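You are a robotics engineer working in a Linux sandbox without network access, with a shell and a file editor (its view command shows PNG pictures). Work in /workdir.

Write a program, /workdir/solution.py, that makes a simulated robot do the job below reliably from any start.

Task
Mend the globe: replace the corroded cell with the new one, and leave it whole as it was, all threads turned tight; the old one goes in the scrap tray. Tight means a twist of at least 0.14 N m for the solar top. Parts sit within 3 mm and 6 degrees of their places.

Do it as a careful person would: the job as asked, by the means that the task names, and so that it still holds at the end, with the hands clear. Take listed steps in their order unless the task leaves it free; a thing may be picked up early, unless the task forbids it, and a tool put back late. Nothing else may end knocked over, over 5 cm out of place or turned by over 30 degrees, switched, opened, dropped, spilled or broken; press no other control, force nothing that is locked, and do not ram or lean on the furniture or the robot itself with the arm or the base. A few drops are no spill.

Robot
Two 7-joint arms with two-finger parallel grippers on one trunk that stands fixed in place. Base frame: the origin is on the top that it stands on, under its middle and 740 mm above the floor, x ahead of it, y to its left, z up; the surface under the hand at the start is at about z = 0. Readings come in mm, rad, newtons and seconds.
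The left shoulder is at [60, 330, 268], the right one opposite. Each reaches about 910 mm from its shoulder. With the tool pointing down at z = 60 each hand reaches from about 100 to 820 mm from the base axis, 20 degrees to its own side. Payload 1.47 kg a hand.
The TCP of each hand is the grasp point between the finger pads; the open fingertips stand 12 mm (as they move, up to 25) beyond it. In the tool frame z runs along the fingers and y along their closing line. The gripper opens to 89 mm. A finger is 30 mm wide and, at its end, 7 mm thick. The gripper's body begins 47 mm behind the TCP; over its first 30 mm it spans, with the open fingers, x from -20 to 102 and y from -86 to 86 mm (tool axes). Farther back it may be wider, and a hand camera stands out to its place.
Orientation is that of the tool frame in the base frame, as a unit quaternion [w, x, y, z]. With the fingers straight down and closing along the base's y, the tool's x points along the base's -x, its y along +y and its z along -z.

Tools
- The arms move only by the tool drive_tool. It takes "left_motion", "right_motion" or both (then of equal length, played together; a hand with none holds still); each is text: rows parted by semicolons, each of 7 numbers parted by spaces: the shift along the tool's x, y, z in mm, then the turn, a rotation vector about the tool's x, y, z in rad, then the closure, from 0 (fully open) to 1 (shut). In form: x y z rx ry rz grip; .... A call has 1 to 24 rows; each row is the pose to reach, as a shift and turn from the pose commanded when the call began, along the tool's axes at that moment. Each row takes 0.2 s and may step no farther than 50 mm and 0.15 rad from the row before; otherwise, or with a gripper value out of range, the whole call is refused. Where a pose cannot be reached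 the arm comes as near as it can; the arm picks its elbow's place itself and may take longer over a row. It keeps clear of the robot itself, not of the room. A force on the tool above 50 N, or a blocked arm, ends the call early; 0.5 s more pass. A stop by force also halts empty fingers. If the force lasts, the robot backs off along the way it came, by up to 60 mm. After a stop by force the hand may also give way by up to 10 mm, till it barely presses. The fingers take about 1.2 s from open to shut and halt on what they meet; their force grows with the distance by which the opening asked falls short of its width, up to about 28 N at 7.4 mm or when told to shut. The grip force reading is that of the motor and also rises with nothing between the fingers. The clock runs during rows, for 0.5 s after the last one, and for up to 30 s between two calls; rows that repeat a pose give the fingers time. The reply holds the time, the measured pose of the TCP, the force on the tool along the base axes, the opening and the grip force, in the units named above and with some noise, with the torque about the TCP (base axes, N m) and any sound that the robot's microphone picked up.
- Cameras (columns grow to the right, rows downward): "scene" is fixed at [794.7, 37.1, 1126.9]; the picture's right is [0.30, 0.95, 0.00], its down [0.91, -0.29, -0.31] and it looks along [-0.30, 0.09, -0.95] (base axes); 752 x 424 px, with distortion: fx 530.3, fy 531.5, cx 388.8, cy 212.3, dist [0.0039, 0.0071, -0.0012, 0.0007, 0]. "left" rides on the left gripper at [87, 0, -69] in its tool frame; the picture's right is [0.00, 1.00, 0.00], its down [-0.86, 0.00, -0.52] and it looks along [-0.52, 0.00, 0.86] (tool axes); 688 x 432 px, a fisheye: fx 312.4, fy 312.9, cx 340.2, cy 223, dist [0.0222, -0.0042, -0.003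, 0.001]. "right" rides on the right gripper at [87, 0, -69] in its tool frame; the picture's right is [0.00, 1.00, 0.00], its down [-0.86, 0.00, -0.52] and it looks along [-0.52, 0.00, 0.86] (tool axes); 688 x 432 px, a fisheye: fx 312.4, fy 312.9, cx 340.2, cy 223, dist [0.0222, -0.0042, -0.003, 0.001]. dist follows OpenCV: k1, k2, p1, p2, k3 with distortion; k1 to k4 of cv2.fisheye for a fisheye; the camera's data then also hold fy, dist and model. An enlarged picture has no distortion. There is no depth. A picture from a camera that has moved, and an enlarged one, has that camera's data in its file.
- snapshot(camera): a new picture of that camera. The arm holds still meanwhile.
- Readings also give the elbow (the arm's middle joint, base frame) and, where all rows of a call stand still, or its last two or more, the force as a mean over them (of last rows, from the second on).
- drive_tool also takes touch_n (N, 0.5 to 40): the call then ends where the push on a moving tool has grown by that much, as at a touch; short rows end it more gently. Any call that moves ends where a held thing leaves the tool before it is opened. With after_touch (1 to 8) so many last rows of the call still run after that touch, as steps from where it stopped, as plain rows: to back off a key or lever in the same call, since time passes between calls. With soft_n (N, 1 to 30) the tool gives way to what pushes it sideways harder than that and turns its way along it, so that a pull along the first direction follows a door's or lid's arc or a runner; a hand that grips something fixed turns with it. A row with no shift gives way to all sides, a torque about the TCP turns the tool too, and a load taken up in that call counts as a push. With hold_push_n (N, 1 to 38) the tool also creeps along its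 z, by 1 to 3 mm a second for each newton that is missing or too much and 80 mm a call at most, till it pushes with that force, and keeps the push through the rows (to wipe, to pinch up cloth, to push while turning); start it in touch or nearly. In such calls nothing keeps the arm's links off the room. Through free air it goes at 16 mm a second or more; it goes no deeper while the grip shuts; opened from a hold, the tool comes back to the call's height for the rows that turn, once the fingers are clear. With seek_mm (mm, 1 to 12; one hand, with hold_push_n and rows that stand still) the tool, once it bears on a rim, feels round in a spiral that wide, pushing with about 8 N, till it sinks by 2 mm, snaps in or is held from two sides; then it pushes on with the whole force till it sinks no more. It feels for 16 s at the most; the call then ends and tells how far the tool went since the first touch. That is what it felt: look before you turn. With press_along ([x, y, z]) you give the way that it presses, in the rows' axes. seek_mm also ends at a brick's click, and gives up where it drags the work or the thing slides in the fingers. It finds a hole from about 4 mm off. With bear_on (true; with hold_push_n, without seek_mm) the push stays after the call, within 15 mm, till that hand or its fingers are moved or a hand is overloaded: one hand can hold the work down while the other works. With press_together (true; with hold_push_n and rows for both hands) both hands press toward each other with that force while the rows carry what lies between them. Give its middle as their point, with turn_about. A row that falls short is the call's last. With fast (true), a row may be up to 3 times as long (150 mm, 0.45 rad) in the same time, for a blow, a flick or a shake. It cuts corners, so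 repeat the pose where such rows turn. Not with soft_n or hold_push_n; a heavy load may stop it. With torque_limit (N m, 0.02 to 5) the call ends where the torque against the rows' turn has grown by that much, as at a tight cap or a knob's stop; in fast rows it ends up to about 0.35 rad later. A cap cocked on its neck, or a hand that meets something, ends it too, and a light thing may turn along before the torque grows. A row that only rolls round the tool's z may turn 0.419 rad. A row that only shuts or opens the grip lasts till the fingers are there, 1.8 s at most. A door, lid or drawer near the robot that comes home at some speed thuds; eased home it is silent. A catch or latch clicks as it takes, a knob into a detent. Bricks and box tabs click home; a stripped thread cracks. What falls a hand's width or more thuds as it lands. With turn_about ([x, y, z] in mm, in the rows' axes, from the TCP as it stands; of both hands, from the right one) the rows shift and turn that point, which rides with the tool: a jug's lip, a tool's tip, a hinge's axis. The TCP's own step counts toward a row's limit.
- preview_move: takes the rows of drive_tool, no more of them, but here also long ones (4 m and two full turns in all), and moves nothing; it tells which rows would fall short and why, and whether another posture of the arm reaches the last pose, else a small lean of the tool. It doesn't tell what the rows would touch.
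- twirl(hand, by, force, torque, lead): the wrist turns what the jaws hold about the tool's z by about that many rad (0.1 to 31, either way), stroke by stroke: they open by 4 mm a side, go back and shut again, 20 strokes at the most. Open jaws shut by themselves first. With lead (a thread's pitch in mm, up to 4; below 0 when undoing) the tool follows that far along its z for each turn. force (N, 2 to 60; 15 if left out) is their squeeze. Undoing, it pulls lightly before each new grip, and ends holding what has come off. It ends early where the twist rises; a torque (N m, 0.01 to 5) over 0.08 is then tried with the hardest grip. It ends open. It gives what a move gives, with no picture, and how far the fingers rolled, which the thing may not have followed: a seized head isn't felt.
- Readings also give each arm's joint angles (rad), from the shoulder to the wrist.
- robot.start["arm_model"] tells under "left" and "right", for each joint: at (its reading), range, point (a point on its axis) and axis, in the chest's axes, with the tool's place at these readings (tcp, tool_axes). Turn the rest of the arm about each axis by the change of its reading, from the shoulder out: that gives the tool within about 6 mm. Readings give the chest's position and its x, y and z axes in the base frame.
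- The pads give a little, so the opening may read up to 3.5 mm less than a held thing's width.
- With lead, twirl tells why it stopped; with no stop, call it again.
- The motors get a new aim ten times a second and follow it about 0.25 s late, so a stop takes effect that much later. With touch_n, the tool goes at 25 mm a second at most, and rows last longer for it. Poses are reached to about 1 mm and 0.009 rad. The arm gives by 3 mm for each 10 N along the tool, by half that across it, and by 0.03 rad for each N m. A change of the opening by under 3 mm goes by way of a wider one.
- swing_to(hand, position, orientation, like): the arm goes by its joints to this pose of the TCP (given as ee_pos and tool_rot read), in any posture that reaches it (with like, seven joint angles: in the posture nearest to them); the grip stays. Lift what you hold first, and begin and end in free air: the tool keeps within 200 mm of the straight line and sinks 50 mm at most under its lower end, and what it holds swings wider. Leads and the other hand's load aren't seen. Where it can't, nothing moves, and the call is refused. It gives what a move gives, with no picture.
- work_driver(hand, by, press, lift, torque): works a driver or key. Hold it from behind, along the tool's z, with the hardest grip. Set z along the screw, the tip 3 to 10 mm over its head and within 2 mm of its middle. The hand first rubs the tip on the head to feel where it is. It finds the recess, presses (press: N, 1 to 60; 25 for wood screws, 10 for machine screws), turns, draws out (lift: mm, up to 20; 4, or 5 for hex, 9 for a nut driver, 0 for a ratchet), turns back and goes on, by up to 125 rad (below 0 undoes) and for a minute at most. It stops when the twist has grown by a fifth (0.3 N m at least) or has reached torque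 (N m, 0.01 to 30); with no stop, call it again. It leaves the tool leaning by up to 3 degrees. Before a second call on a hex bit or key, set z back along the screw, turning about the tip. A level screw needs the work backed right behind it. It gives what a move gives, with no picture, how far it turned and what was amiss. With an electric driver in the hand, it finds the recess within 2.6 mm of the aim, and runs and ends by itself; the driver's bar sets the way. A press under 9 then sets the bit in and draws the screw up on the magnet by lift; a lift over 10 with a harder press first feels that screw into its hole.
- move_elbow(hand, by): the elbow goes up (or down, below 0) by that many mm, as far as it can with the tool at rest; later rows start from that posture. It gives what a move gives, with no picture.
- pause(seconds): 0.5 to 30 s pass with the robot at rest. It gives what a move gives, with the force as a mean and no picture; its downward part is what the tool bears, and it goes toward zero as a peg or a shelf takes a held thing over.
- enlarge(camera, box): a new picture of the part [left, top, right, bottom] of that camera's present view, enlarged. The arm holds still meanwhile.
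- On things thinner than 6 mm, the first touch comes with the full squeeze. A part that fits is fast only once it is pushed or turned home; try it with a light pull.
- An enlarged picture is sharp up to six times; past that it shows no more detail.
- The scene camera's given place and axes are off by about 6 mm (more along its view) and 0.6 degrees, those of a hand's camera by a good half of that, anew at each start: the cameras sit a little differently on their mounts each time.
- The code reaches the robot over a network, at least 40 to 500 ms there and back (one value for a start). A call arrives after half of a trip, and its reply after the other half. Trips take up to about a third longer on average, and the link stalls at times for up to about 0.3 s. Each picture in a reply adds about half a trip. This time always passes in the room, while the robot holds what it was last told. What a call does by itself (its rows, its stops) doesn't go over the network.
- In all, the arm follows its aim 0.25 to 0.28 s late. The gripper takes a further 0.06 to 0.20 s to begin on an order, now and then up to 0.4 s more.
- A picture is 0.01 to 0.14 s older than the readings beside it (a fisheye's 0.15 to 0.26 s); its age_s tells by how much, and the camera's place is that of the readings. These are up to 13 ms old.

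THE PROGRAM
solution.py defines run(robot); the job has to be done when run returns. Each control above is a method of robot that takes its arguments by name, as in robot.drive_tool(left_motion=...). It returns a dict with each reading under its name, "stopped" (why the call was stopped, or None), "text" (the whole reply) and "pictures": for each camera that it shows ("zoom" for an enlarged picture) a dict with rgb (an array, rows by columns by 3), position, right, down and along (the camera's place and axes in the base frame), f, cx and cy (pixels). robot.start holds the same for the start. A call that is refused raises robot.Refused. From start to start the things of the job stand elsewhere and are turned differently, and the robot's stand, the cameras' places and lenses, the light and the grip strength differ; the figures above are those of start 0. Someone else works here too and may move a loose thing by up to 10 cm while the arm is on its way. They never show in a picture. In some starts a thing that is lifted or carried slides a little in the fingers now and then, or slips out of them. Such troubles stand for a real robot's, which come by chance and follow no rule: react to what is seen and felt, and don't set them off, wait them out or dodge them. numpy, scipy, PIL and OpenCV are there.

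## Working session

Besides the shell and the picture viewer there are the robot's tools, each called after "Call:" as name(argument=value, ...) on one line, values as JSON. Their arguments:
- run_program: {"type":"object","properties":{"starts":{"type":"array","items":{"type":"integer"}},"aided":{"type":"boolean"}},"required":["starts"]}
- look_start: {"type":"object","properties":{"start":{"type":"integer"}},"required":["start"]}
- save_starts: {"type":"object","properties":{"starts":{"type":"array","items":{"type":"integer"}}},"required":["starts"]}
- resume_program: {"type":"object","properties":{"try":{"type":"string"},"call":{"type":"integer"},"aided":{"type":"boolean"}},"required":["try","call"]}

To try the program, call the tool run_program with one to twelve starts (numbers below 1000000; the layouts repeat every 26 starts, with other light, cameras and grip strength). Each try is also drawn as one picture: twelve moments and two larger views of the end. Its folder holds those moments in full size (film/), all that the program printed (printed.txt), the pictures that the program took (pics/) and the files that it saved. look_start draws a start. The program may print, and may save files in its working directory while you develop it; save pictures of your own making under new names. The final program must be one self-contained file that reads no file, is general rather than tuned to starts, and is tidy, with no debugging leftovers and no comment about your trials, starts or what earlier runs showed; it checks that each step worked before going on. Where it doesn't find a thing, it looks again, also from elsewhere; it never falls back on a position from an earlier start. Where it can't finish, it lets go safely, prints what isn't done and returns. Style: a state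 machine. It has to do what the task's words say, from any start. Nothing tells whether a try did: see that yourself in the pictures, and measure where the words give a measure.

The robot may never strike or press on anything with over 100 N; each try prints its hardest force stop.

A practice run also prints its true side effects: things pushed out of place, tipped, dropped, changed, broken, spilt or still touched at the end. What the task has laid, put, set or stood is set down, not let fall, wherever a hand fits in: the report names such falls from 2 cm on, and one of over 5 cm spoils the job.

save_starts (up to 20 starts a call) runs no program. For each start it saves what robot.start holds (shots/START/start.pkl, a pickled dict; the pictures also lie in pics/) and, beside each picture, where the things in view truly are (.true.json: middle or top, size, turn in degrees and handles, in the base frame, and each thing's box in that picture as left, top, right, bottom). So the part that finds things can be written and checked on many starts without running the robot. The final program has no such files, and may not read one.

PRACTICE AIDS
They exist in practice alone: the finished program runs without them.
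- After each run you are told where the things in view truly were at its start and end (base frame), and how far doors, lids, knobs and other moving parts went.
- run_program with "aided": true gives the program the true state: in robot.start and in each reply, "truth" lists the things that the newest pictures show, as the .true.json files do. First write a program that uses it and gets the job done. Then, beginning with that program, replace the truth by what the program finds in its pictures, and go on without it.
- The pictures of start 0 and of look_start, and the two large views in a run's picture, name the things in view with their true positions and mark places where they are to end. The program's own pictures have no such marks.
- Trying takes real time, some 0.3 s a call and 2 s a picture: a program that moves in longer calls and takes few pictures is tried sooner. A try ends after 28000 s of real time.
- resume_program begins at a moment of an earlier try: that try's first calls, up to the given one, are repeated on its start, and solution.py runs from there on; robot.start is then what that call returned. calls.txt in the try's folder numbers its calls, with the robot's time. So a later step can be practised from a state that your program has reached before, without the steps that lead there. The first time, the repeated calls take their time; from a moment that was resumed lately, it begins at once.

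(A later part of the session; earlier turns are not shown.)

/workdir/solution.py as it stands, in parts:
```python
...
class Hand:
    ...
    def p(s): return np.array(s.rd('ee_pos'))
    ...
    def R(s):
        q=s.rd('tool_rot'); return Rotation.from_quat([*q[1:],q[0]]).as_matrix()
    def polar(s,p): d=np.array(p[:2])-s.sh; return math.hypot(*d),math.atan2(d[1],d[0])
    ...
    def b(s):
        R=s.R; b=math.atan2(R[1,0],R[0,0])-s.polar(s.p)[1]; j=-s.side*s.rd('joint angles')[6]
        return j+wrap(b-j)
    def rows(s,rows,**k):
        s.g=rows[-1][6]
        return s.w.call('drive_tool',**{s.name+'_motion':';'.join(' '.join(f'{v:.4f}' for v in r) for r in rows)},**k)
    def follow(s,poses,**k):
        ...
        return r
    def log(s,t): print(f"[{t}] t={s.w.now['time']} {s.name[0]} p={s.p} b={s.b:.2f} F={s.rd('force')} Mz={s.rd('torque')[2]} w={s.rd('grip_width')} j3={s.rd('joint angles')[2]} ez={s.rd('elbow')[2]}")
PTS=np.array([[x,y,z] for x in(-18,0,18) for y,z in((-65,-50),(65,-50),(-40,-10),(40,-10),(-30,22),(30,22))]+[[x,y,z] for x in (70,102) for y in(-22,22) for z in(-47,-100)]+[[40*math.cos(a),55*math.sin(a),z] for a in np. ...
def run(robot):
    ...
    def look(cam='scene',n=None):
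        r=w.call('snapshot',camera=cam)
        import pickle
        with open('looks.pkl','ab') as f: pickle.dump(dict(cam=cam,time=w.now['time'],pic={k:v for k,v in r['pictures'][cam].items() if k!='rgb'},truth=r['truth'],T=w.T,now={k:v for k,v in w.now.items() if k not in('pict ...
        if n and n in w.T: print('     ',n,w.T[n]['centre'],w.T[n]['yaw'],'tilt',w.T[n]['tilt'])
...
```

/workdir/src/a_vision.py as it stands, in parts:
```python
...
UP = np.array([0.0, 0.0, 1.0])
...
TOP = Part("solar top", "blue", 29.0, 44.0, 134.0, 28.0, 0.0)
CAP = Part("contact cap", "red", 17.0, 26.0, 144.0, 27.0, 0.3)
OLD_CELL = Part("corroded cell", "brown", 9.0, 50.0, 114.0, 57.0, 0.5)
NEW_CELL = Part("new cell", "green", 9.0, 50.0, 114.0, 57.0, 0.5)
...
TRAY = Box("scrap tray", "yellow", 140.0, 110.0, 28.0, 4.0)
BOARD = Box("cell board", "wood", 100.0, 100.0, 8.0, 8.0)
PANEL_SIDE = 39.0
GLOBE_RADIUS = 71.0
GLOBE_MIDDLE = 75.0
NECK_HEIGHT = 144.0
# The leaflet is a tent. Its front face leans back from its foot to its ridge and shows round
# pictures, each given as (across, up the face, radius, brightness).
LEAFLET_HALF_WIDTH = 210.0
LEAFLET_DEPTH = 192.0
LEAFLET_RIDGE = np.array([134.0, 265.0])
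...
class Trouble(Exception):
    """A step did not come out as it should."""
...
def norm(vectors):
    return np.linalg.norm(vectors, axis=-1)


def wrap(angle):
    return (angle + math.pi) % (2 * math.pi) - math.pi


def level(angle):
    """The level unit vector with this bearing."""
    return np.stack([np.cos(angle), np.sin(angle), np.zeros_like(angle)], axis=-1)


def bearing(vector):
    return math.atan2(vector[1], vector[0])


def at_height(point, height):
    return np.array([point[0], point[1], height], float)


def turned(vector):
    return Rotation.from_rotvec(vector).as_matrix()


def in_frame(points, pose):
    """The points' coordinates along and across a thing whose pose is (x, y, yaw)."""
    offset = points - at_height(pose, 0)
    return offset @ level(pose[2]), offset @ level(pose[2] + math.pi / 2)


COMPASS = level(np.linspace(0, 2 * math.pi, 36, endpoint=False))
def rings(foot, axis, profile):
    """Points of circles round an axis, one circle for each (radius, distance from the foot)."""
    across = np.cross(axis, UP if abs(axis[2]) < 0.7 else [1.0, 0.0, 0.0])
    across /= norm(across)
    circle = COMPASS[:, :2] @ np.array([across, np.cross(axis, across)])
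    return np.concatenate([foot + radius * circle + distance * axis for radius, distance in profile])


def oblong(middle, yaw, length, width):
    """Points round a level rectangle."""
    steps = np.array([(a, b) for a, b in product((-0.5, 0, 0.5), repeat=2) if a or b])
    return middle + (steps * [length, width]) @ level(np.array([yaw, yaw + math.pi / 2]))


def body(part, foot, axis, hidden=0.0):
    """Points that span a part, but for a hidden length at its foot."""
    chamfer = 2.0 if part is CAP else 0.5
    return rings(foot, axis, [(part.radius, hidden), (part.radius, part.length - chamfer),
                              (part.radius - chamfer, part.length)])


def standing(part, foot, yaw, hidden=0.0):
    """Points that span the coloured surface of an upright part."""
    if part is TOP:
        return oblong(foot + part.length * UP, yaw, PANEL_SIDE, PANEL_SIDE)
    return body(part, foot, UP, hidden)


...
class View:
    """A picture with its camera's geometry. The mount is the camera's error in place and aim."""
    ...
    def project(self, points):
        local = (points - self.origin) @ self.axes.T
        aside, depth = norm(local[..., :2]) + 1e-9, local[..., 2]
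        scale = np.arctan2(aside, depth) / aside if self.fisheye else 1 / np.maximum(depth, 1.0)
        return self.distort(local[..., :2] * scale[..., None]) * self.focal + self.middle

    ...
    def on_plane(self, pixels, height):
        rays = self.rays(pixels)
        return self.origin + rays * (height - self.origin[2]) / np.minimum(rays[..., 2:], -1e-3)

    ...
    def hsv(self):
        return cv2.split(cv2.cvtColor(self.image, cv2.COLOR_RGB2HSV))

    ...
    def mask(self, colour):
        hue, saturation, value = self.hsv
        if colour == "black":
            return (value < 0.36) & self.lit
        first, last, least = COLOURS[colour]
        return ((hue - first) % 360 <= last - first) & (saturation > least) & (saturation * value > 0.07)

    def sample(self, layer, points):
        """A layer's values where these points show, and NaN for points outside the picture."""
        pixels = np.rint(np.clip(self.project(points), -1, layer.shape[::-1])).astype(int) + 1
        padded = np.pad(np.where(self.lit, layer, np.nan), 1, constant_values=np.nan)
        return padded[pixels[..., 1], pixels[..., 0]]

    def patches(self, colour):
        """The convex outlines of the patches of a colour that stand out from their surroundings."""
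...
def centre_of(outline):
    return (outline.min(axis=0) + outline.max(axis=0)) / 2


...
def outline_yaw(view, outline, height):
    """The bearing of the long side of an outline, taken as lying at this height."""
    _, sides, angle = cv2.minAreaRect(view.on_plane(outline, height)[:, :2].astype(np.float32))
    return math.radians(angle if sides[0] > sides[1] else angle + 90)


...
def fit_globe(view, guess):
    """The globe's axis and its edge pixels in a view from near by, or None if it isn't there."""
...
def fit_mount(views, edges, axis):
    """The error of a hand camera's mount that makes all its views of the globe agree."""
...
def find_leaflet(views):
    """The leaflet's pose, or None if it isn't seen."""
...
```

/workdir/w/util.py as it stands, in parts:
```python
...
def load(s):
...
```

```bash
cd /workdir && grep -h -B1 -A1 "MOVED" runs/01[23]*/log.txt | cut -c1-170 | head -60; grep -h -A12 "\[set contact cap\]" runs/013_start17/log.txt | cut -c1-200 | tail -32; grep -h ">" runs/01[23]*/log.txt | sed 's/^ *> [0-9.]* //' | sed 's/[0-9.]\+/N/g' | sort | uniq -c | sort -rn | cut -c1-330 | head -20
```

```text
      in hand contact cap [-0.5  0.4 13.7] tilt 0 w 33.5
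  MOVED contact cap [440.0, -79.0, 30.0] [439.0, -81.0, 24.0] -102.0 -101.0
  MOVED contact cap [440.0, -81.0, 25.0] [441.0, -80.0, 13.0] -101.0 -102.0
[set contact cap] t=102.6 r p=[440.9 -80.3  26.8] b=-1.96 F=[-0.1, 0.9, 0.0] Mz=0.0 w=33.5 j3=0.4 ez=530.2
--
      new cell [317.0, 28.0, 139.0] 43.0 tilt 0
  MOVED contact cap [441.0, -80.0, 13.0] [447.0, -111.0, 13.0] -102.0 -101.0
  MOVED contact cap [447.0, -111.0, 13.0] [451.0, -132.0, 13.0] -101.0 -100.0
  MOVED contact cap [441. -80.  27.] [ 451. -132.   13.]
[picked contact cap] t=209.6 r p=[ 450.6 -132.2   27.5] b=-1.95 F=[-0.7, -1.4, 0.3] Mz=0.02 w=33.9 j3=0.223 ez=537.1
--
      in hand solar top [ 0.1 -0.   9.9] tilt 0 w 57.6
  MOVED solar top [260.0, 20.0, 34.0] [260.0, 19.0, 22.0] 130.0 130.0
[set solar top] t=74.1 l p=[260.   19.3  31.6] b=-0.57 F=[0.2, 0.1, -0.5] Mz=-0.04 w=57.6 j3=0.412 ez=556.7
--
      in hand contact cap [-0.2 -0.2 14. ] tilt 0 w 33.9
  MOVED contact cap [358.0, -63.0, 30.0] [359.0, -59.0, 30.0] 122.0 122.0
      in hand contact cap [ 0.   0.4 14.1] tilt 0 w 33.9
  MOVED contact cap [360.0, -60.0, 31.0] [359.0, -59.0, 25.0] 122.0 122.0
  MOVED contact cap [359.0, -59.0, 25.0] [362.0, -60.0, 25.0] 122.0 123.0
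  MOVED contact cap [360.0, -59.0, 26.0] [360.0, -61.0, 13.0] 122.0 122.0
[set contact cap] t=116.9 l p=[359.9 -60.6  26.8] b=-0.46 F=[0.1, -0.3, 0.8] Mz=0.01 w=33.9 j3=0.347 ez=513.8
--
      in hand solar top [ 0.   0.  10.4] tilt 0 w 58.0
  MOVED solar top [339.0, -40.0, 33.0] [339.0, -40.0, 22.0] 81.0 81.0
[set solar top] t=64.1 l p=[339.9 -39.9  32.6] b=1.50 F=[0.2, 0.8, 0.1] Mz=0.01 w=58.0 j3=0.518 ez=523.2
--
      in hand contact cap [-0.1 -0.4 13.9] tilt 0 w 33.9
  MOVED contact cap [340.0, 74.0, 26.0] [340.0, 82.0, 31.0] -34.0 -33.0
      in hand contact cap [ 0.1 -0.5 14.1] tilt 0 w 33.9
  MOVED contact cap [340.0, 81.0, 30.0] [340.0, 80.0, 25.0] -33.0 -33.0
  MOVED contact cap [340.0, 80.0, 25.0] [340.0, 79.0, 13.0] -33.0 -34.0
[set contact cap] t=97.4 l p=[340.2  78.4  26.8] b=1.73 F=[-0.3, -0.2, 0.7] Mz=0.02 w=33.9 j3=0.541 ez=551.7
--
[picked new cell] t=146.5 l p=[ 289.3 -135.4   58.6] b=-0.12 F=[-0.8, -0.4, -0.4] Mz=0.0 w=18.1 j3=0.417 ez=515.6
  MOVED new cell [289.0, -136.0, 25.0] [280.0, -141.0, 26.0] -9.0 -16.0
  MOVED new cell [280.0, -141.0, 26.0] [266.0, -153.0, 21.0] -16.0 -29.0
      in hand new cell [ 8.2 27.3 82.8] tilt 57 w 12.2
  MOVED new cell [266.0, -153.0, 21.0] [259.0, -160.0, 9.0] -29.0 -48.0
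    > 149.2 ['stopped in row 1 (left hand): the held thing left the tool; the commanded pose is now the measured one']
--
[park] t=9.2 r p=[ 323.2 -425.2  379.7] b=1.00 F=[0.5, 0.3, 0.1] Mz=0.02 w=89.0 j3=-0.38 ez=522.3
  MOVED globe lantern leaflet [700, 500, 133] [867.0, 164.0, 133.0] 0 -4.0
[picked solar top] t=23.5 r p=[479.3 -52.3 166.2] b=-2.40 F=[0.1, 0.1, 0.7] Mz=0.0 w=56.8 j3=0.305 ez=547.8
--
      in hand solar top [ 0.8 -0.1 24. ] tilt 0 w 57.2
  MOVED solar top [380.0, 81.0, 34.0] [381.0, 80.0, 22.0] 165.0 165.0
[set solar top] t=130.3 r p=[380.8  79.3  46. ] b=0.58 F=[-0.7, -0.5, 1.1] Mz=-0.04 w=57.2 j3=0.41 ez=511.2
--
      in hand contact cap [ 0.6 -0.8 14.9] tilt 0 w 33.6
  MOVED contact cap [399.0, -199.0, 28.0] [400.0, -201.0, 31.0] 168.0 168.0
      in hand contact cap [ 0.5  0.1 14.3] tilt 0 w 33.6
  MOVED contact cap [401.0, -201.0, 31.0] [400.0, -199.0, 25.0] 168.0 168.0
  MOVED contact cap [400.0, -200.0, 24.0] [400.0, -201.0, 13.0] 168.0 169.0
[set contact cap] t=177.8 r p=[ 400.4 -200.7   28. ] b=-1.72 F=[0.1, 0.4, 0.1] Mz=0.03 w=33.6 j3=0.374 ez=552.3
--
      in hand solar top [ 0.2 -0.3 10.4] tilt 0 w 57.6
  MOVED solar top [301.0, -160.0, 34.0] [301.0, -161.0, 22.0] 19.0 19.0
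[set solar top] t=69.5 r p=[ 300.9 -160.2   32.6] b=-1.37 F=[-1.0, -0.1, 0.8] Mz=-0.02 w=57.6 j3=1.166 ez=558.7
--
[set contact cap] t=107.0 r p=[420.4 -60.8  28.1] b=-1.38 F=[0.5, -0.3, 0.9] Mz=0.0 w=34.2 j3=0.852 ez=513.7
      contact cap [420.0, -60.0, 13.0] 47.0 tilt 0
[picked corroded cell] t=129.8 r p=[268.6  -1.2 172. ] b=0.00 F=[-0.7, -0.1, -0.8] Mz=0.01 w=17.3 j3=0.937 ez=552.9
      in hand corroded cell [-0.8  0.4 32.8] tilt 0 w 17.3
      in hand corroded cell [-1.2  0.4 32.8] tilt 0 w 17.3
[set corroded cell] t=145.4 r p=[  99.9 -113.8   61.9] b=-1.60 F=[-0.3, -1.0, -0.1] Mz=-0.02 w=17.3 j3=0.63 ez=523.0
      corroded cell [99.0, -113.0, 29.0] -2.0 tilt 0
[picked new cell] t=163.2 r p=[441.9 143.8  66.3] b=-1.61 F=[0.6, 0.3, -0.2] Mz=-0.02 w=17.9 j3=0.377 ez=466.2
      in hand new cell [-0.2  0.1 33.4] tilt 1 w 17.9
      in hand new cell [ 0.8  0.5 33.7] tilt 1 w 17.9
[set new cell] t=177.5 r p=[267.1  -0.5 172.4] b=-1.61 F=[-0.6, -0.5, 0.6] Mz=0.01 w=17.9 j3=0.52 ez=563.5
      new cell [267.0, -2.0, 139.0] 138.0 tilt 0
[picked contact cap] t=192.1 r p=[420.  -60.   27.4] b=-1.61 F=[0.5, 0.1, -0.4] Mz=0.0 w=33.0 j3=0.307 ez=532.2
--
[set contact cap] t=204.4 r p=[266.2  -0.6 189.4] b=-1.72 F=[1.2, 0.4, 0.8] Mz=0.0 w=33.0 j3=0.531 ez=560.9
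[click] t=207.0 r p=[266.6  -1.  178.9] b=-1.72 F=[0.8, -0.6, 0.8] Mz=0.01 w=33.0 j3=0.536 ez=561.1
      contact cap [268.0, -1.0, 158.0] 62.0 tilt 0
[picked solar top] t=225.6 r p=[ 300.4 -159.7   30.5] b=-1.73 F=[-0.3, 0.0, -0.2] Mz=0.01 w=57.7 j3=0.429 ez=564.7
      in hand solar top [0.6 0.3 8.6] tilt 0 w 57.7
      in hand solar top [ 0.6 -0.1  8.7] tilt 0 w 57.7
[set solar top] t=247.9 r p=[268.6  -1.1 169.1] b=2.40 F=[0.2, 0.0, 0.7] Mz=-0.01 w=57.7 j3=-0.232 ez=566.2
[do] t=252.7 r p=[267.6  -0.6 166.9] b=-2.40 F=[-3.8, -1.6, 3.4] Mz=0.0 w=57.7 j3=0.295 ez=565.9
[do] t=268.2 r p=[267.8  -1.4 164.3] b=-1.40 F=[-0.2, 0.8, 3.7] Mz=0.0 w=57.2 j3=0.326 ez=566.7
[(-1.48, 0.03), (-1.56, 0.01), (-1.63, 0.0), (-1.72, 0.01), (-1.79, 0.06), (-1.87, 0.09), (-1.95, 0.15), (-2.03, 0.15), (-2.11, 0.23), (-2.19, 0.25)]
      solar top [268.0, -1.0, 156.0] 99.0 tilt 0
      globe lantern [268.0, -1.0, 72.0] 68.0 tilt 0
     23 ['heard: pop']
     17 ['heard: snap']
      9 ['right hand out of reach, approached as far as the arm can: row N (row N: joint N at its end (N is at the shoulder); short by N mm and N rad)']
      9 ["right hand out of reach, approached as far as the arm can: row N (row N: the arm would meet the robot's body; short by N mm and N rad)"]
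      8 ['left hand out of reach, approached as far as the arm can: row N (row N: the arm would meet the other arm; short by N mm and N rad)']
      8 ['left hand out of reach, approached as far as the arm can: row N (row N: the arm would meet the other arm; short by N mm and N rad)', 'head pan, tilt: [N, N]']
      8 ['head pan, tilt: [N, N]']
      2 ['heard: thud']
      2 ['head pan, tilt: [N, N]', 'stops so far: N']
      1 ['stopped in row N (left hand): the held thing left the tool; the commanded pose is now the measured one']
      1 ["left hand out of reach, approached as far as the arm can: row N (row N: the arm would meet the robot's body; short by N mm and N rad)", 'head pan, tilt: [N, N]', 'stops so far: N', 'stopped in row N (left hand): the arm was blocked (arm near the other arm); the commanded pose is now the measured one']
```

```bash
cd /workdir && cat > src/b_motion.py <<'E'


# ---------------------------------------------------------------------------- the hands

# Where a hand is, seen from its shoulder. twist: the bearing of its camera side against the
# arm's own; pitch: how far its fingers are tipped from straight down towards the camera side.
Posture = namedtuple("Posture", "radius azimuth height twist pitch")

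SHOULDER_HEIGHT = 268.0
UPPER_ARM, FOREARM = 298.0, 351.0
WRIST_BACK, WRIST_ASIDE = 247.0, 76.0
STRETCH = 625.0
TWIST_LIMIT = 2.2
GIVE = np.array([0.15, 0.15, 0.3])


def tool_axes(heading, pitch):
    forward = level(heading)
    return np.column_stack([forward, np.cross(forward, UP), -UP]) @ turned([0, pitch, 0])


def wrist_offset(posture):
    """How far the wrist lies nearer the shoulder than the TCP, and how far above it."""
    return (WRIST_ASIDE + WRIST_BACK * math.sin(posture.pitch) * math.cos(posture.twist),
            WRIST_BACK * math.cos(posture.pitch))


def reach(posture):
    """The largest radius that the arm reaches at this posture's height."""
    nearer, above = wrist_offset(posture)
    return nearer + math.sqrt(max(STRETCH ** 2 - (posture.height + above - SHOULDER_HEIGHT) ** 2, 0))


def ceiling(posture):
    """The largest height that the arm reaches at this posture's radius."""
    nearer, above = wrist_offset(posture)
    return SHOULDER_HEIGHT - above + math.sqrt(max(STRETCH ** 2 - (posture.radius - nearer) ** 2, 0))


def between(start, end):
    """Postures from start to end, both included, a row of motion apart."""
    change = Posture(*np.subtract(end, start))
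    shift = math.hypot(change.radius, max(start.radius, end.radius) * change.azimuth, change.height)
    turn = math.hypot(change.azimuth + change.twist, change.pitch)
    return [Posture(*step) for step in np.linspace(start, end, 2 + int(max(shift / 40, turn / 0.13)))]


class Link:
    """The robot with its latest readings."""

    def __init__(self, robot):
        self.robot = robot
        self.readings = dict(robot.start)

    def call(self, tool, **arguments):
        try:
            reply = getattr(self.robot, tool)(**arguments)
        except self.robot.Refused as refusal:
            raise Trouble(f"{tool} was refused: {refusal}") from refusal
        self.readings.update(reply)
        return reply

    def look(self, camera, mount=np.zeros(6)):
        return View(self.call("snapshot", camera=camera)["pictures"][camera], mount)


class Hand:
    """One arm with its gripper and camera."""

    def __init__(self, link, name):
        self.link, self.name = link, name
        self.side = 1 if name == "right" else -1
        self.base = at_height(link.readings["arm_model"][name]["point"][0], 0)
        self.rest = Posture(280, -0.35 * self.side, 380, self.side, 0)
        self.closure = 0.0
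        self.mount = np.zeros(6)
        self.calibrated = False
        self.load = None

    def reading(self, name):
        return np.array(self.link.readings[f"{self.name}_{name}"], float)

    @property
    def position(self):
        return self.reading("ee_pos")

    @property
    def axes(self):
        return Rotation.from_quat(np.roll(self.reading("tool_rot"), -1)).as_matrix()

    @property
    def posture(self):
        axes = self.axes
        heading = bearing(axes[:, 1]) + math.pi / 2
        roll = -self.side * self.reading("joint angles")[6]
        twist = roll + wrap(heading - bearing(self.position - self.base) - roll)
        return self.posture_at(self.position, twist, math.atan2(axes[:, 2] @ level(heading), -axes[2, 2]))

    def posture_at(self, point, twist, pitch=0.0):
        offset = point - self.base
        return Posture(norm(offset[:2]), bearing(offset), point[2], twist, pitch)

    def pose_of(self, posture):
        return (self.base + posture.radius * level(posture.azimuth) + posture.height * UP,
                tool_axes(posture.azimuth + posture.twist, posture.pitch))

    def holds(self, part):
        return -5 < self.reading("grip_width") - 2 * part.radius < 3

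    def look(self):
        return self.link.look(self.name, self.mount)

    def drive(self, rows, **options):
        """Play rows of shift and turn with the present closure."""
        motion = ";".join(" ".join(f"{value:.4f}" for value in (*row, self.closure)) for row in rows)
        reply = self.link.call("drive_tool", **{f"{self.name}_motion": motion}, **options)
        if self.load and not self.holds(self.load):
            part, self.load = self.load, None
            raise Trouble(f"the {part.name} slipped out of the hand")
        return reply

    def follow(self, postures):
        """Move through free air by way of these postures."""
        poses = [self.pose_of(posture) for posture in postures]
        while poses:
            position, axes = self.position, self.axes
            rows = []
            for point, aim in poses[:24]:
                row = np.r_[(point - position) @ axes, Rotation.from_matrix(axes.T @ aim).as_rotvec()]
                if rows and (norm(row[3:]) > 2.9 or norm(row[3:] - rows[-1][3:]) > 0.148):
                    break
                rows.append(row)
            if self.drive(rows)["stopped"] or norm(self.position - poses[len(rows) - 1][0]) > 8:
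                raise Trouble(f"the {self.name} arm did not get where it was sent")
            poses = poses[len(rows) - 1:] if len(rows) < len(poses) else []

    def move(self, posture):
        self.follow(between(self.posture, posture)[1:] + [posture])

    def settle(self, point, twist=None, pitch=0.0):
        """Bring the TCP exactly to a point near by."""
        posture = self.posture_at(point, self.posture.twist if twist is None else twist, pitch)
        for _ in range(4):
            self.move(posture)
            if norm(self.position - point) < 0.5:
                break

    def shift(self, by, step=20.0, **options):
        """Move in a straight line; return the reply to the last call."""
        count = max(1, math.ceil(norm(by) / step))
        stride = np.r_[by @ self.axes / count, np.zeros(3)]
        for done in range(0, count, 24):
            reply = self.drive([stride * (row + 1) for row in range(min(24, count - done))], **options)
            if reply["stopped"]:
                break
        return reply

    def lower(self, depth, force, step=3.0):
        """Go down by at most this depth; tell whether something was met."""
        return bool(self.shift(-depth * UP, step, touch_n=force)["stopped"])

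    def roll(self, angle, step, **options):
        """Turn about the tool's axis, clockwise from above for a positive angle."""
        count = math.ceil(abs(angle) / step)
        for done in range(0, count, 24):
            rows = [[0, 0, 0, 0, 0, angle / count * (row + 1)] for row in range(min(24, count - done))]
            if self.drive(rows, **options)["stopped"]:
                break

    def grip(self, closure):
        self.closure = closure
        self.drive([np.zeros(6)])

    def release(self, closure):
        self.load = None
        self.grip(closure)

    def feel(self):
        """The force on the resting tool, and the torque about the vertical."""
        self.drive([np.zeros(6)] * 4)
        return self.reading("force"), self.reading("torque")[2]

    def ease(self):
        """Give way to whatever presses on the tool."""
        self.shift(self.feel()[0] * GIVE)

    def raise_elbow(self):
        aside = (self.reading("elbow") - self.base) @ level(self.posture.azimuth + math.pi / 2)
        if abs(aside) > 130:
            self.link.call("move_elbow", hand=self.name, by=150)

    def outline(self, posture, opening):
        """Points round the gripper, its camera and the forearm."""
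        half = opening / 2 + 8
        wide = max(half + 34, 65)
        points = [*product((-15, 15), (-half, half), (24, 0)),
                  *product((-18, 18), (-half - 15, half + 15), (-22,)),
                  *product((-20, 20), (-wide, -30, 0, 30, wide), (-47, -77)),
                  *product((60, 102), (-22, 22), (-47, -100))]
        points += [(48 * x, 52 * y, z) for (x, y, _), z in product(COMPASS[::3], (-110, -170, -230, -290))]
        position, axes = self.pose_of(posture)
        shoulder = self.base + SHOULDER_HEIGHT * UP
        wrist = position - WRIST_BACK * axes[:, 2] - WRIST_ASIDE * level(posture.azimuth)
        span = norm(wrist - shoulder)
        bend = math.acos(np.clip((UPPER_ARM ** 2 + span ** 2 - FOREARM ** 2) / (2 * UPPER_ARM * span), -1, 1))
        slope = math.asin((wrist - shoulder)[2] / span) + bend
        elbow = shoulder + UPPER_ARM * (math.cos(slope) * level(posture.azimuth) + math.sin(slope) * UP)
        aside = 50 * level(posture.azimuth + math.pi / 2)
        forearm = np.linspace(wrist, elbow, 7)[:5, None] + [aside, -aside, -60 * UP]
        return np.concatenate([position + np.array(points) @ axes.T, forearm.reshape(-1, 3)])


# ---------------------------------------------------------------------------- the bench

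# How a loose part lies: its middle, and the direction in which its upper end points.
Lie = namedtuple("Lie", "middle axis")


def column_gap(points, foot, radius, height):
    return np.maximum(norm(points[..., :2] - foot[:2]) - radius, points[..., 2] - height)


class Bench:
    """What is known of the things on the table, and how to keep clear of them."""

    def __init__(self, hands):
        self.hands = hands
        self.globe = None
        self.leaflet = None
        self.boxes = {}
        self.parts = {}
        self.views = []

    def leaflet_gap(self, points):
        if self.leaflet is None:
            return np.full(points.shape[:-1], np.inf)
        across, back = in_frame(points, self.leaflet)
        run, rise = LEAFLET_RIDGE
        front = (points[..., 2] * run - back * rise) / math.hypot(run, rise)
        rear = (points[..., 2] * (LEAFLET_DEPTH - run) + (back - LEAFLET_DEPTH) * rise) / rise
        return np.max([np.abs(across) - LEAFLET_HALF_WIDTH, front, rear, points[..., 2] - rise], axis=0)

    def globe_gap(self, points):
        if self.globe is None:
            return np.full(points.shape[:-1], np.inf)
        return np.min([norm(points - at_height(self.globe, GLOBE_MIDDLE)) - GLOBE_RADIUS,
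                       column_gap(points, self.globe, 55, 20),
                       column_gap(points, self.globe, TOP.radius, TOP.seat + TOP.length)], axis=0)

    def gap(self, points, ignore=None):
        """Each point's distance from the nearest thing but the one to ignore."""
        gaps = [self.leaflet_gap(points) - 10, column_gap(points, np.zeros(3), 55, 140),
                column_gap(points, np.array([-25.0, 0.0]), 35, np.inf)]
        gaps += [column_gap(points, hand.base, 70, 360) for hand in self.hands]
        if ignore != "globe":
            gaps.append(self.globe_gap(points))
        for box, pose in self.boxes.items():
            along, across = np.abs(in_frame(points, pose))
            gaps.append(np.max([along - box.length / 2, across - box.width / 2, points[..., 2] - box.height], axis=0))
            if box is BOARD:
                gaps.append(column_gap(points, pose, 18, 24))
        for part, lie in self.parts.items():
            if part is not ignore:
                wide, high = (part.radius, part.length / 2) if lie.axis[2] else (part.radius + 15, part.radius)
                gaps.append(column_gap(points, lie.middle, wide, lie.middle[2] + high))
        return np.min(gaps, axis=0)

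    def room(self, hand, postures, opening, ignore=None):
        """The least distance between the arm, in any of these postures, and the things."""
        return self.gap(np.array([hand.outline(posture, opening) for posture in postures]), ignore).min()

    def hidden(self, view, point):
        """Whether the leaflet or the globe stands between the camera and a point on the table."""
        sight = np.linspace(view.origin, point, 80)
        sight = sight[sight[:, 2] > 45]
        return (self.leaflet_gap(sight) < 4).any() or (self.globe_gap(sight) < 2).any()

    def strain(self, hand, point):
        """By how many mm a point lies outside the space in which a hand works well."""
        posture = hand.posture_at(point, 0)
        other, = (other for other in self.hands if other is not hand)
        behind = max(0, hand.side * posture.azimuth - 1.35) * (posture.radius > 250)
        return (max(0, posture.radius - reach(posture)) + max(0, 185 - posture.radius) + 400 * behind
                + max(0, 310 - norm((point - other.base)[:2])) + 400 * max(0, abs(posture.azimuth) - 2.6))

    def best_twist(self, hand, point, opening, ignore=None, pitch=0.0):
        """The twist that leaves the hand most room on its way down to a point, and that room."""
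        present = hand.posture.twist
        options = []
        for twist in np.linspace(-TWIST_LIMIT, TWIST_LIMIT, 37):
            way = [hand.posture_at(point + rise * UP, twist, pitch) for rise in (0, 25, 50, 80)]
            each = self.gap(np.array([hand.outline(posture, opening) for posture in way]), ignore).min(axis=0)
            comfort = min(each.min(), 40) + 0.2 * min(np.sort(each)[:12].mean(), 60)
            options.append((comfort - abs(twist - present) - abs(twist), twist, each.min()))
        return max(options)[1:]

    def route(self, hand, goal):
        """Postures that take a hand up, across and down to a goal, well clear of the things."""
        start, opening = hand.posture, float(hand.reading("grip_width"))
        hang = (hand.load.hold + 20) * UP if hand.load else 24 * UP
        options = []
        for height, radius in product((130, 190, 250, 300, 350, 410), (None, 235, 420)):
            height = max(height, start.height, goal.height)
            corners = [start._replace(height=height), goal._replace(height=height)]
            if radius:
                corners[1:1] = [corner._replace(radius=radius) for corner in corners]
            across = [step for leg in zip(corners, corners[1:]) for step in between(*leg)]
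            across = [step._replace(height=min(height, max(ceiling(step), min(start.height, goal.height))))
                      for step in across]
            lowest = np.array([hand.pose_of(step)[0] - hang for step in across])
            room = min(self.room(hand, across, opening), self.gap(lowest).min() - 20, lowest[:, 2].min() - 40)
            way = [start, *across, goal]
            way = [step for leg in zip(way, way[1:]) for step in between(*leg)[1:]]
            options.append((min(room, 45) - 0.5 * len(way), way))
        return max(options)[1]

    def free_spot(self, hands):
        """A bare place on the table that these hands reach, away from everything else."""
        xs, ys = np.arange(-100, 900, 10.0), np.arange(-700, 700, 10.0)
        places = np.stack([*np.meshgrid(xs, ys), np.zeros((len(ys), len(xs)))], axis=-1)
        grey = np.any([view.sample((view.paleness > 0.5) & (view.hsv[1] < 0.25), places) > 0
                       for view in self.views], axis=0)
        floor = np.any([view.sample(view.mask("floor"), places) > 0 for view in self.views], axis=0)
        spoilt = cv2.morphologyEx((floor | ~grey).astype(np.uint8), cv2.MORPH_OPEN, np.ones((3, 3), np.uint8))
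        bare = 10 * cv2.distanceTransform(1 - spoilt, cv2.DIST_L2, 5)
        score = np.minimum(np.minimum(bare + 20, self.gap(places + 15 * UP)), 130)
        score += 0.5 * np.minimum(self.globe_gap(places + 70 * UP), 130) - 0.1 * norm(places - self.globe)
        for hand in hands:
            other, = (other for other in self.hands if other is not hand)
            radius = norm(places - hand.base)
            score -= np.maximum(radius - 560, 0) + np.maximum(290 - radius, 0) + np.maximum(170 - places[..., 0], 0)
            score -= np.maximum(400 - norm(places - other.base), 0)
        return places.reshape(-1, 3)[np.argmax(score)]
E
cat > src/c_job.py <<'E'


# ---------------------------------------------------------------------------- finding things

def find_globe(bench, views):
    """The globe's axis: under a solar panel that has a dark ball round it in most views."""
    options = []
    for view in views:
        for outline in view.patches(TOP.colour):
            panel = view.on_plane(centre_of(outline), TOP.seat + TOP.length)
            size = np.ptp(outline, axis=0).max() / view.scale(panel)
            if 22 < size < 70 and norm(panel) < 1000 and not bench.hidden(view, panel):
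                ball = rings(at_height(panel, GLOBE_MIDDLE), UP, [(25, 55), (45, 40), (55, 0)])
                dark = sum((other.sample(other.paleness, ball) < 0.5).mean() ** 3 for other in views)
                options.append((dark, *panel[:2]))
    return at_height(max(options)[1:], 0) if options and max(options)[0] > 0.6 else None


def find_box(bench, box, views):
    """The pose (x, y, yaw) of the tray or the board, or None."""
    def shape(pose):
        return np.concatenate([oblong(at_height(pose, height), pose[2], box.length - inset, box.width - inset)
                               for height, inset in ((0, 6), (box.height, 2))])

    options = []
    for view in views:
        pieces = []
        for outline in view.patches(box.colour):
            place = view.on_plane(centre_of(outline), box.height / 2)
            area = cv2.contourArea(outline.astype(np.float32)) / view.scale(place) ** 2
            if 0.06 < area / (box.length * box.width) < 1.8 and norm(place) < 1100 and not bench.hidden(view, place):
                pieces.append((place, outline))
        for place, _ in pieces:
            outline = np.concatenate([piece for near, piece in pieces if norm(near - place) < 0.8 * box.width])
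            guess = [*place[:2], outline_yaw(view, outline, box.height)]
            pose, misfit = fit_outline([(view, outline)], shape, guess, [50, 50, 1])
            options.append(((misfit + 1) / view.scale(place), *pose))
    return np.array(min(options)[1:]) if options and min(options)[0] < 14 else None


def spot_part(bench, part, view, colour):
    """Patches of a colour that could be a part lying on the table, each with its place."""
    found = []
    for outline in view.patches(colour):
        height = TOP.length if colour == TOP.colour else min(part.length / 2, 20)
        place = view.on_plane(centre_of(outline), height)
        narrow, long = sorted(np.add(cv2.minAreaRect(outline.astype(np.float32))[1], 1) / view.scale(place))
        width = PANEL_SIDE if colour == TOP.colour else 2 * part.radius
        if (0.45 * width < narrow < 1.6 * width and 0.75 * width < long < 1.45 * math.hypot(width, part.length)
                and norm(place[:2]) < 1100 and not bench.hidden(view, place)):
            found.append((place, outline))
    return found


def fit_lie(part, sightings, place):
    """How a part lies, from its outlines in two views; None if they don't agree."""
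    view, outline = sightings[-1]
    yaw = outline_yaw(view, outline, part.length)
    upright, misfit = fit_outline(sightings, lambda p: standing(part, p[:3], p[3]),
                                  [*place[:2], 2, yaw], [30, 30, 8, 1])
    if misfit < 2.0 and -4 < upright[2] < 12:
        return Lie(upright[:3] + part.length / 2 * UP, UP)
    return None


def fit_crown(view, axis):
    """The topmost part on the globe's neck and the place of its foot; None twice if the neck is empty."""
    for part in (TOP, CAP, NEW_CELL, OLD_CELL):
        foot, hidden = at_height(axis, part.seat), max(0, NECK_HEIGHT - 2 - part.seat)
        expected = view.project(standing(part, foot, 0, hidden))
        scale = view.scale(foot + part.length * UP)
        near = [outline for outline in view.patches(part.colour)
                if norm(centre_of(outline) - centre_of(expected)) < 22 * scale
                and np.ptp(outline, axis=0).max() > 0.5 * np.ptp(expected, axis=0).min()]
        if near:
            outline = np.concatenate(near)
            pose, _ = fit_outline([(view, outline)], lambda p: standing(part, p[:3], p[3], hidden + part.seat - p[2]
                                                                        if hidden else 0),
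                                  [*foot, outline_yaw(view, outline, part.seat + part.length)], [0.4, 0.4, 5, 1])
            return part, pose[:3]
    return None, None


def fit_held(hand, view):
    """Where the foot of the part in a hand is, from the TCP and in the tool's axes."""
    part, position, axes = hand.load, hand.position, hand.axes
    nominal = np.array([0, 0, part.hold])
    if part is TOP:
        return nominal

    def shape(p):
        return body(part, position + axes @ [p[0], 0, p[1]], -axes @ turned([0, p[2], 0])[:, 2])

    expected = view.project(shape([0, part.hold, 0]))
    near = [outline for outline in view.patches(part.colour)
            if norm(centre_of(outline) - centre_of(expected)) < 60 and np.ptp(outline, axis=0).min() > 20]
    if near:
        pose, misfit = fit_outline([(view, np.concatenate(near))], shape, [0, part.hold, 0], [1, 5, 0.02])
        if misfit < 3:
            return np.array([pose[0], 0, pose[1]])
    return nominal


# ---------------------------------------------------------------------------- the job

VIEWING_HEIGHT = 250.0
TIGHT = 0.22
TRIES = 6


class Job:
    """The state machine. Each state does one step and names the next; inspect looks at the
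    globe after every step, whether it worked or not, and decides how to go on."""

    def __init__(self, robot):
        self.link = Link(robot)
        self.hands = [Hand(self.link, name) for name in ("left", "right")]
        self.bench = Bench(self.hands)
        self.hand = None
        self.crown = None
        self.crown_foot = None
        self.scrapped = self.clicked = self.tight = False

    def run(self):
        state, visits = "survey", Counter()
        while state != "done":
            visits[state] += 1
            if visits[state] > (5 * TRIES if state == "inspect" else TRIES):
                self.give_up()
                return
            try:
                state = getattr(self, state)()
            except Trouble as trouble:
                print(f"{state}: {trouble}")
                self.recover()
                state = "survey" if state == "survey" else "inspect"
        print("The globe is mended: new cell in, cap clicked home, top tight, old cell in the tray.")

    # ------------------------------------------------------------------------ states

    def survey(self):
        bench = self.bench
        bench.views = [View(picture) for picture in self.link.robot.start["pictures"].values()]
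        for hand in self.hands:
            self.park(hand)
        bench.views += [self.link.look("scene")] + [hand.look() for hand in self.hands]
        bench.leaflet = find_leaflet(bench.views)
        for view in self.further_views():
            bench.views += view
            bench.globe = None
            bench.globe = find_globe(bench, bench.views)
            poses = {box: find_box(bench, box, bench.views) for box in (TRAY, BOARD)}
            bench.boxes = {box: pose for box, pose in poses.items() if pose is not None}
            if bench.globe is not None and TRAY in bench.boxes:
                self.note_part(NEW_CELL, bench.views)
                return "inspect"
        raise Trouble("the globe or the scrap tray is nowhere to be seen")

    def inspect(self):
        self.take_hand(self.at_neck())
        view = self.view_globe()
        self.crown, self.crown_foot = fit_crown(view, self.bench.globe)
        seated = self.crown is not None and abs(self.crown_foot[2] - self.crown.seat) < 4
        if self.crown is TOP:
            if not self.clicked:
                return "take_off_top"
            return "finish" if self.tight and seated else "tighten_top"
        if self.crown is CAP:
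            return "put_on_top" if self.clicked and seated else "pull_off_cap"
        self.clicked = False
        if self.crown is OLD_CELL or not self.scrapped:
            return "scrap_old_cell"
        return "press_on_cap" if self.crown is NEW_CELL and seated else "put_in_new_cell"

    def take_off_top(self):
        hand = self.hand
        low, high = self.twist_range()
        self.take_from_globe(TOP, low)
        for stroke in range(8):
            hand.roll(-0.4, 0.05, hold_push_n=5)
            while hand.posture.twist < high - 0.1:
                hand.roll(max(hand.posture.twist - high, -2.8), 0.3, hold_push_n=4)
            if (stroke + 1) * (high - low) > 11 and self.comes_free(TOP):
                self.set_aside()
                return "inspect"
            self.regrip_top(low)
        raise Trouble("the solar top does not come off")

    def pull_off_cap(self):
        self.clicked = False
        self.take_from_globe(CAP)
        self.hand.shift(10 * UP, 1)
        if self.hand.feel()[0][2] < -4:
            self.hand.shift(-10 * UP, 1)
            raise Trouble("the contact cap does not come off")
        self.lift(CAP)
        self.set_aside()
        return "inspect"

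    def scrap_old_cell(self):
        bench = self.bench
        tray = at_height(bench.boxes[TRAY], TRAY.floor)
        if self.crown is OLD_CELL:
            self.take_hand(self.at_neck(), tray + 100 * UP)
            self.view_globe()
            self.take_from_globe(OLD_CELL)
            self.lift(OLD_CELL)
        else:
            self.fetch(OLD_CELL, tray + 100 * UP)
        self.pass_on_unless_reaching(tray + 100 * UP)
        for _ in range(3):
            self.travel(self.vantage(tray + 170 * UP, bench.best_twist(self.hand, tray + 60 * UP, 45)[0]))
            pose = find_box(bench, TRAY, [self.hand.look()])
            if pose is None:
                raise Trouble("the scrap tray is not where it was")
            moved = norm(pose[:2] - tray[:2])
            bench.boxes[TRAY], tray = pose, at_height(pose, TRAY.floor)
            if moved < 20:
                break
        self.set_down(tray)
        self.scrapped = self.in_tray(self.note_part(OLD_CELL, [self.hand.look()]))
        return "inspect"

    def put_in_new_cell(self):
        if self.crown is NEW_CELL:
            self.take_from_globe(NEW_CELL)
            self.lift(NEW_CELL)
        else:
            self.fetch(NEW_CELL, self.at_neck())
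        self.insert(self.bench.globe, NEW_CELL.seat)
        self.let_go(NEW_CELL)
        return "inspect"

    def press_on_cap(self):
        aim = self.crown_foot - self.bench.globe
        self.fetch(CAP, self.at_neck())
        self.insert(aim, CAP.seat + 1)
        for force in (18, 26):
            reply = self.hand.shift(-14 * UP, 1, touch_n=force)
            self.clicked = "snap" in reply["text"]
            if self.clicked:
                break
        self.let_go(CAP)
        return "inspect"

    def put_on_top(self):
        self.fetch(TOP, self.at_neck())
        self.insert(self.bench.globe, TOP.seat + 4.5, self.twist_range()[1])
        self.screw_down(free_turn=7.0)
        return "inspect"

    def tighten_top(self):
        self.take_from_globe(TOP, self.twist_range()[1])
        self.screw_down(free_turn=0.0)
        return "inspect"

    def finish(self):
        self.park(self.hand)
        return "done"

    # ------------------------------------------------------------------------ when things go wrong

    def recover(self):
        """Leave each hand empty and clear of the things, setting down what it carries."""
        hand = self.hand
        if hand is None:
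            return
        try:
            hand.ease()
            if hand.load:
                hand.shift(45 * UP, 8)
                self.set_aside()
        except Trouble as trouble:
            print(f"while setting a part down: {trouble}")
        try:
            if not hand.load:
                hand.release(min(hand.closure, max(0.0, 0.7 - hand.reading("grip_width") / 89)))
                hand.shift(np.clip(ceiling(hand.posture) - hand.position[2], 0, 60) * UP)
        except Trouble as trouble:
            print(f"while drawing back: {trouble}")

    def give_up(self):
        self.recover()
        steps = {"the corroded cell is not in the scrap tray": self.scrapped,
                 "the new cell is not in place under its cap": self.clicked,
                 "the solar top is not screwed tight": self.tight}
        print("Not finished: " + "; ".join([step for step, done in steps.items() if not done]
                                           or ["the solar top is not seen to sit right"]))

    # ------------------------------------------------------------------------ getting about

    def at_neck(self):
        return at_height(self.bench.globe, VIEWING_HEIGHT)

    def travel(self, goal, hand=None):
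        hand = hand or self.hand
        hand.follow(self.bench.route(hand, goal) + [goal])
        hand.raise_elbow()

    def vantage(self, point, twist):
        """The posture at a point, drawn in as far as the arm's reach demands."""
        posture = self.hand.posture_at(point, twist)
        return posture._replace(radius=np.clip(posture.radius, 190, reach(posture)))

    def park(self, hand):
        if norm(hand.position - hand.pose_of(hand.rest)[0]) > 20:
            self.travel(hand.rest, hand)

    def take_hand(self, first, then=None):
        """Go on with the hand that best reaches a point, and if it can another one, too."""
        def cost(hand):
            points = [first] if then is None else [first, then]
            far = max(norm((point - hand.base)[:2]) for point in points)
            strains = [self.bench.strain(hand, point) for point in points]
            return 3 * strains[0] + sum(strains) + 0.1 * max(far - 450, 0) + 15 * (hand is not self.hand)

        if self.hand is None or not self.hand.load:
            self.hand = min(self.hands, key=cost)
        for other in self.hands:
            if other is not self.hand:
                self.park(other)
        if not self.hand.calibrated and self.bench.strain(self.hand, self.at_neck()) < 20:
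            self.calibrate()

    def pass_on_unless_reaching(self, point):
        """If the hand can't bring its load to a point, leave the load for the other one."""
        if self.bench.strain(self.hand, point) > 20:
            part = self.hand.load
            self.set_down(self.bench.free_spot(self.hands))
            raise Trouble(f"the {part.name} is left for the other hand")

    # ------------------------------------------------------------------------ looking

    def further_views(self):
        """Lists of new views: at first none, then from one place over the table after another."""
        yield []
        for (radius, azimuth, twist), hand in product(((430, 0.7, 0), (480, 0.1, 0), (260, 1.2, -1.2)), self.hands):
            for other in self.hands:
                if other is not hand:
                    self.park(other)
            hand.release(0)
            self.travel(Posture(radius, hand.side * azimuth, 370, hand.side * twist, 0), hand)
            yield [hand.look(), self.link.look("scene")]

    def locate_globe(self, view):
        """Measure the globe's axis anew in a view from near by; return its edge pixels."""
        fit = fit_globe(view, self.bench.globe)
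        if fit is None:
            raise Trouble("the globe is not where it was")
        self.bench.globe = fit[0]
        return fit[1]

    def view_globe(self, twist=None):
        """Look down at the globe's neck, past whatever the hand holds."""
        hand = self.hand
        if twist is None:
            twist, _ = self.bench.best_twist(hand, at_height(self.bench.globe, 165), 89, "globe")
        aside = 30 * level(hand.posture_at(self.bench.globe, twist).azimuth + twist)
        goal = hand.posture_at(self.at_neck() - aside, twist)
        if norm(hand.position[:2] - self.bench.globe[:2]) < 40 and hand.position[2] > 210:
            hand.move(goal)
        else:
            self.travel(goal)
        view = hand.look()
        self.locate_globe(view)
        return view

    def calibrate(self):
        """Find how the hand's camera sits on its mount, from views of the globe from all sides."""
        hand, bench = self.hand, self.bench
        low, high = self.twist_range()
        views, edges = [], []
        for share, height, ahead, aside in ((0.5, 330, -60, 0), (0.95, 250, -20, 40), (0.7, 240, 20, -50),
                                            (0.3, 240, -70, 0), (0.05, 250, -20, 0)):
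            twist = low + share * (high - low)
            axes = hand.pose_of(hand.posture_at(bench.globe, twist))[1]
            goal = self.vantage(at_height(bench.globe, height) + axes @ [ahead, aside, 0], twist)
            if bench.room(hand, [goal], 89) > 20 and bench.strain(hand, hand.pose_of(goal)[0]) < 20:
                self.travel(goal)
                views.append(hand.look())
                edges.append(self.locate_globe(views[-1]))
        if len(views) < 2:
            raise Trouble("there is no room to look at the globe")
        hand.mount = fit_mount(views, edges, bench.globe)
        hand.calibrated = True
        bench.views += views

    def note_part(self, part, views, rejected=()):
        """Remember where most of these views show a loose part, and return that place or None."""
        places = [place for view in views for place, _ in spot_part(self.bench, part, view, part.colour)
                  if all(norm((place - wrong)[:2]) > 40 for wrong in rejected)]
        self.bench.parts.pop(part, None)
        if not places:
            return None
        place = max(places, key=lambda one: sum(norm(one - other) < 40 for other in places) - norm(one) / 1000)
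        self.bench.parts[part] = Lie(at_height(place, part.length / 2), UP)
        return place

    def in_tray(self, place):
        if place is None:
            return False
        along, across = np.abs(in_frame(place, self.bench.boxes[TRAY]))
        return along < TRAY.length / 2 and across < TRAY.width / 2

    def examine(self, part, place):
        """Look at a loose part from two sides until it is seen at rest; return how it lies, or None."""
        hand, bench = self.hand, self.bench
        hand.release(0)
        for _ in range(5):
            grasp = at_height(place, part.hold)
            twist, _ = bench.best_twist(hand, grasp, 89 * (1 - part.closure), part)
            sightings = []
            for rise, turn in ((115, -math.copysign(0.8, twist)), (55, 0)):
                goal = self.vantage(at_height(place, part.hold + rise), twist + turn)
                if sightings:
                    hand.move(goal._replace(height=hand.position[2]))
                    hand.move(goal)
                else:
                    self.travel(goal)
                view = hand.look()
                found = spot_part(bench, part, view, part.colour)
                if not found:
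                    return None
                before = place
                place, outline = min(found, key=lambda one: norm(one[0] - before))
                bench.parts[part] = Lie(at_height(place, part.length / 2), UP)
                if norm((place - before)[:2]) > 20:
                    break
                sightings.append((view, outline))
            else:
                lie = fit_lie(part, sightings, place)
                if lie:
                    bench.parts[part] = lie
                    return lie
        return None

    def find(self, part, destination):
        """Look for a loose part, first where it was last seen; end with a hand over it."""
        bench, rejected = self.bench, []
        further = self.further_views()
        while True:
            if part in bench.parts:
                place = bench.parts[part].middle
                self.take_hand(at_height(place, part.hold + 55), destination)
                lie = self.examine(part, place)
                if lie:
                    return lie
                rejected.append(place)
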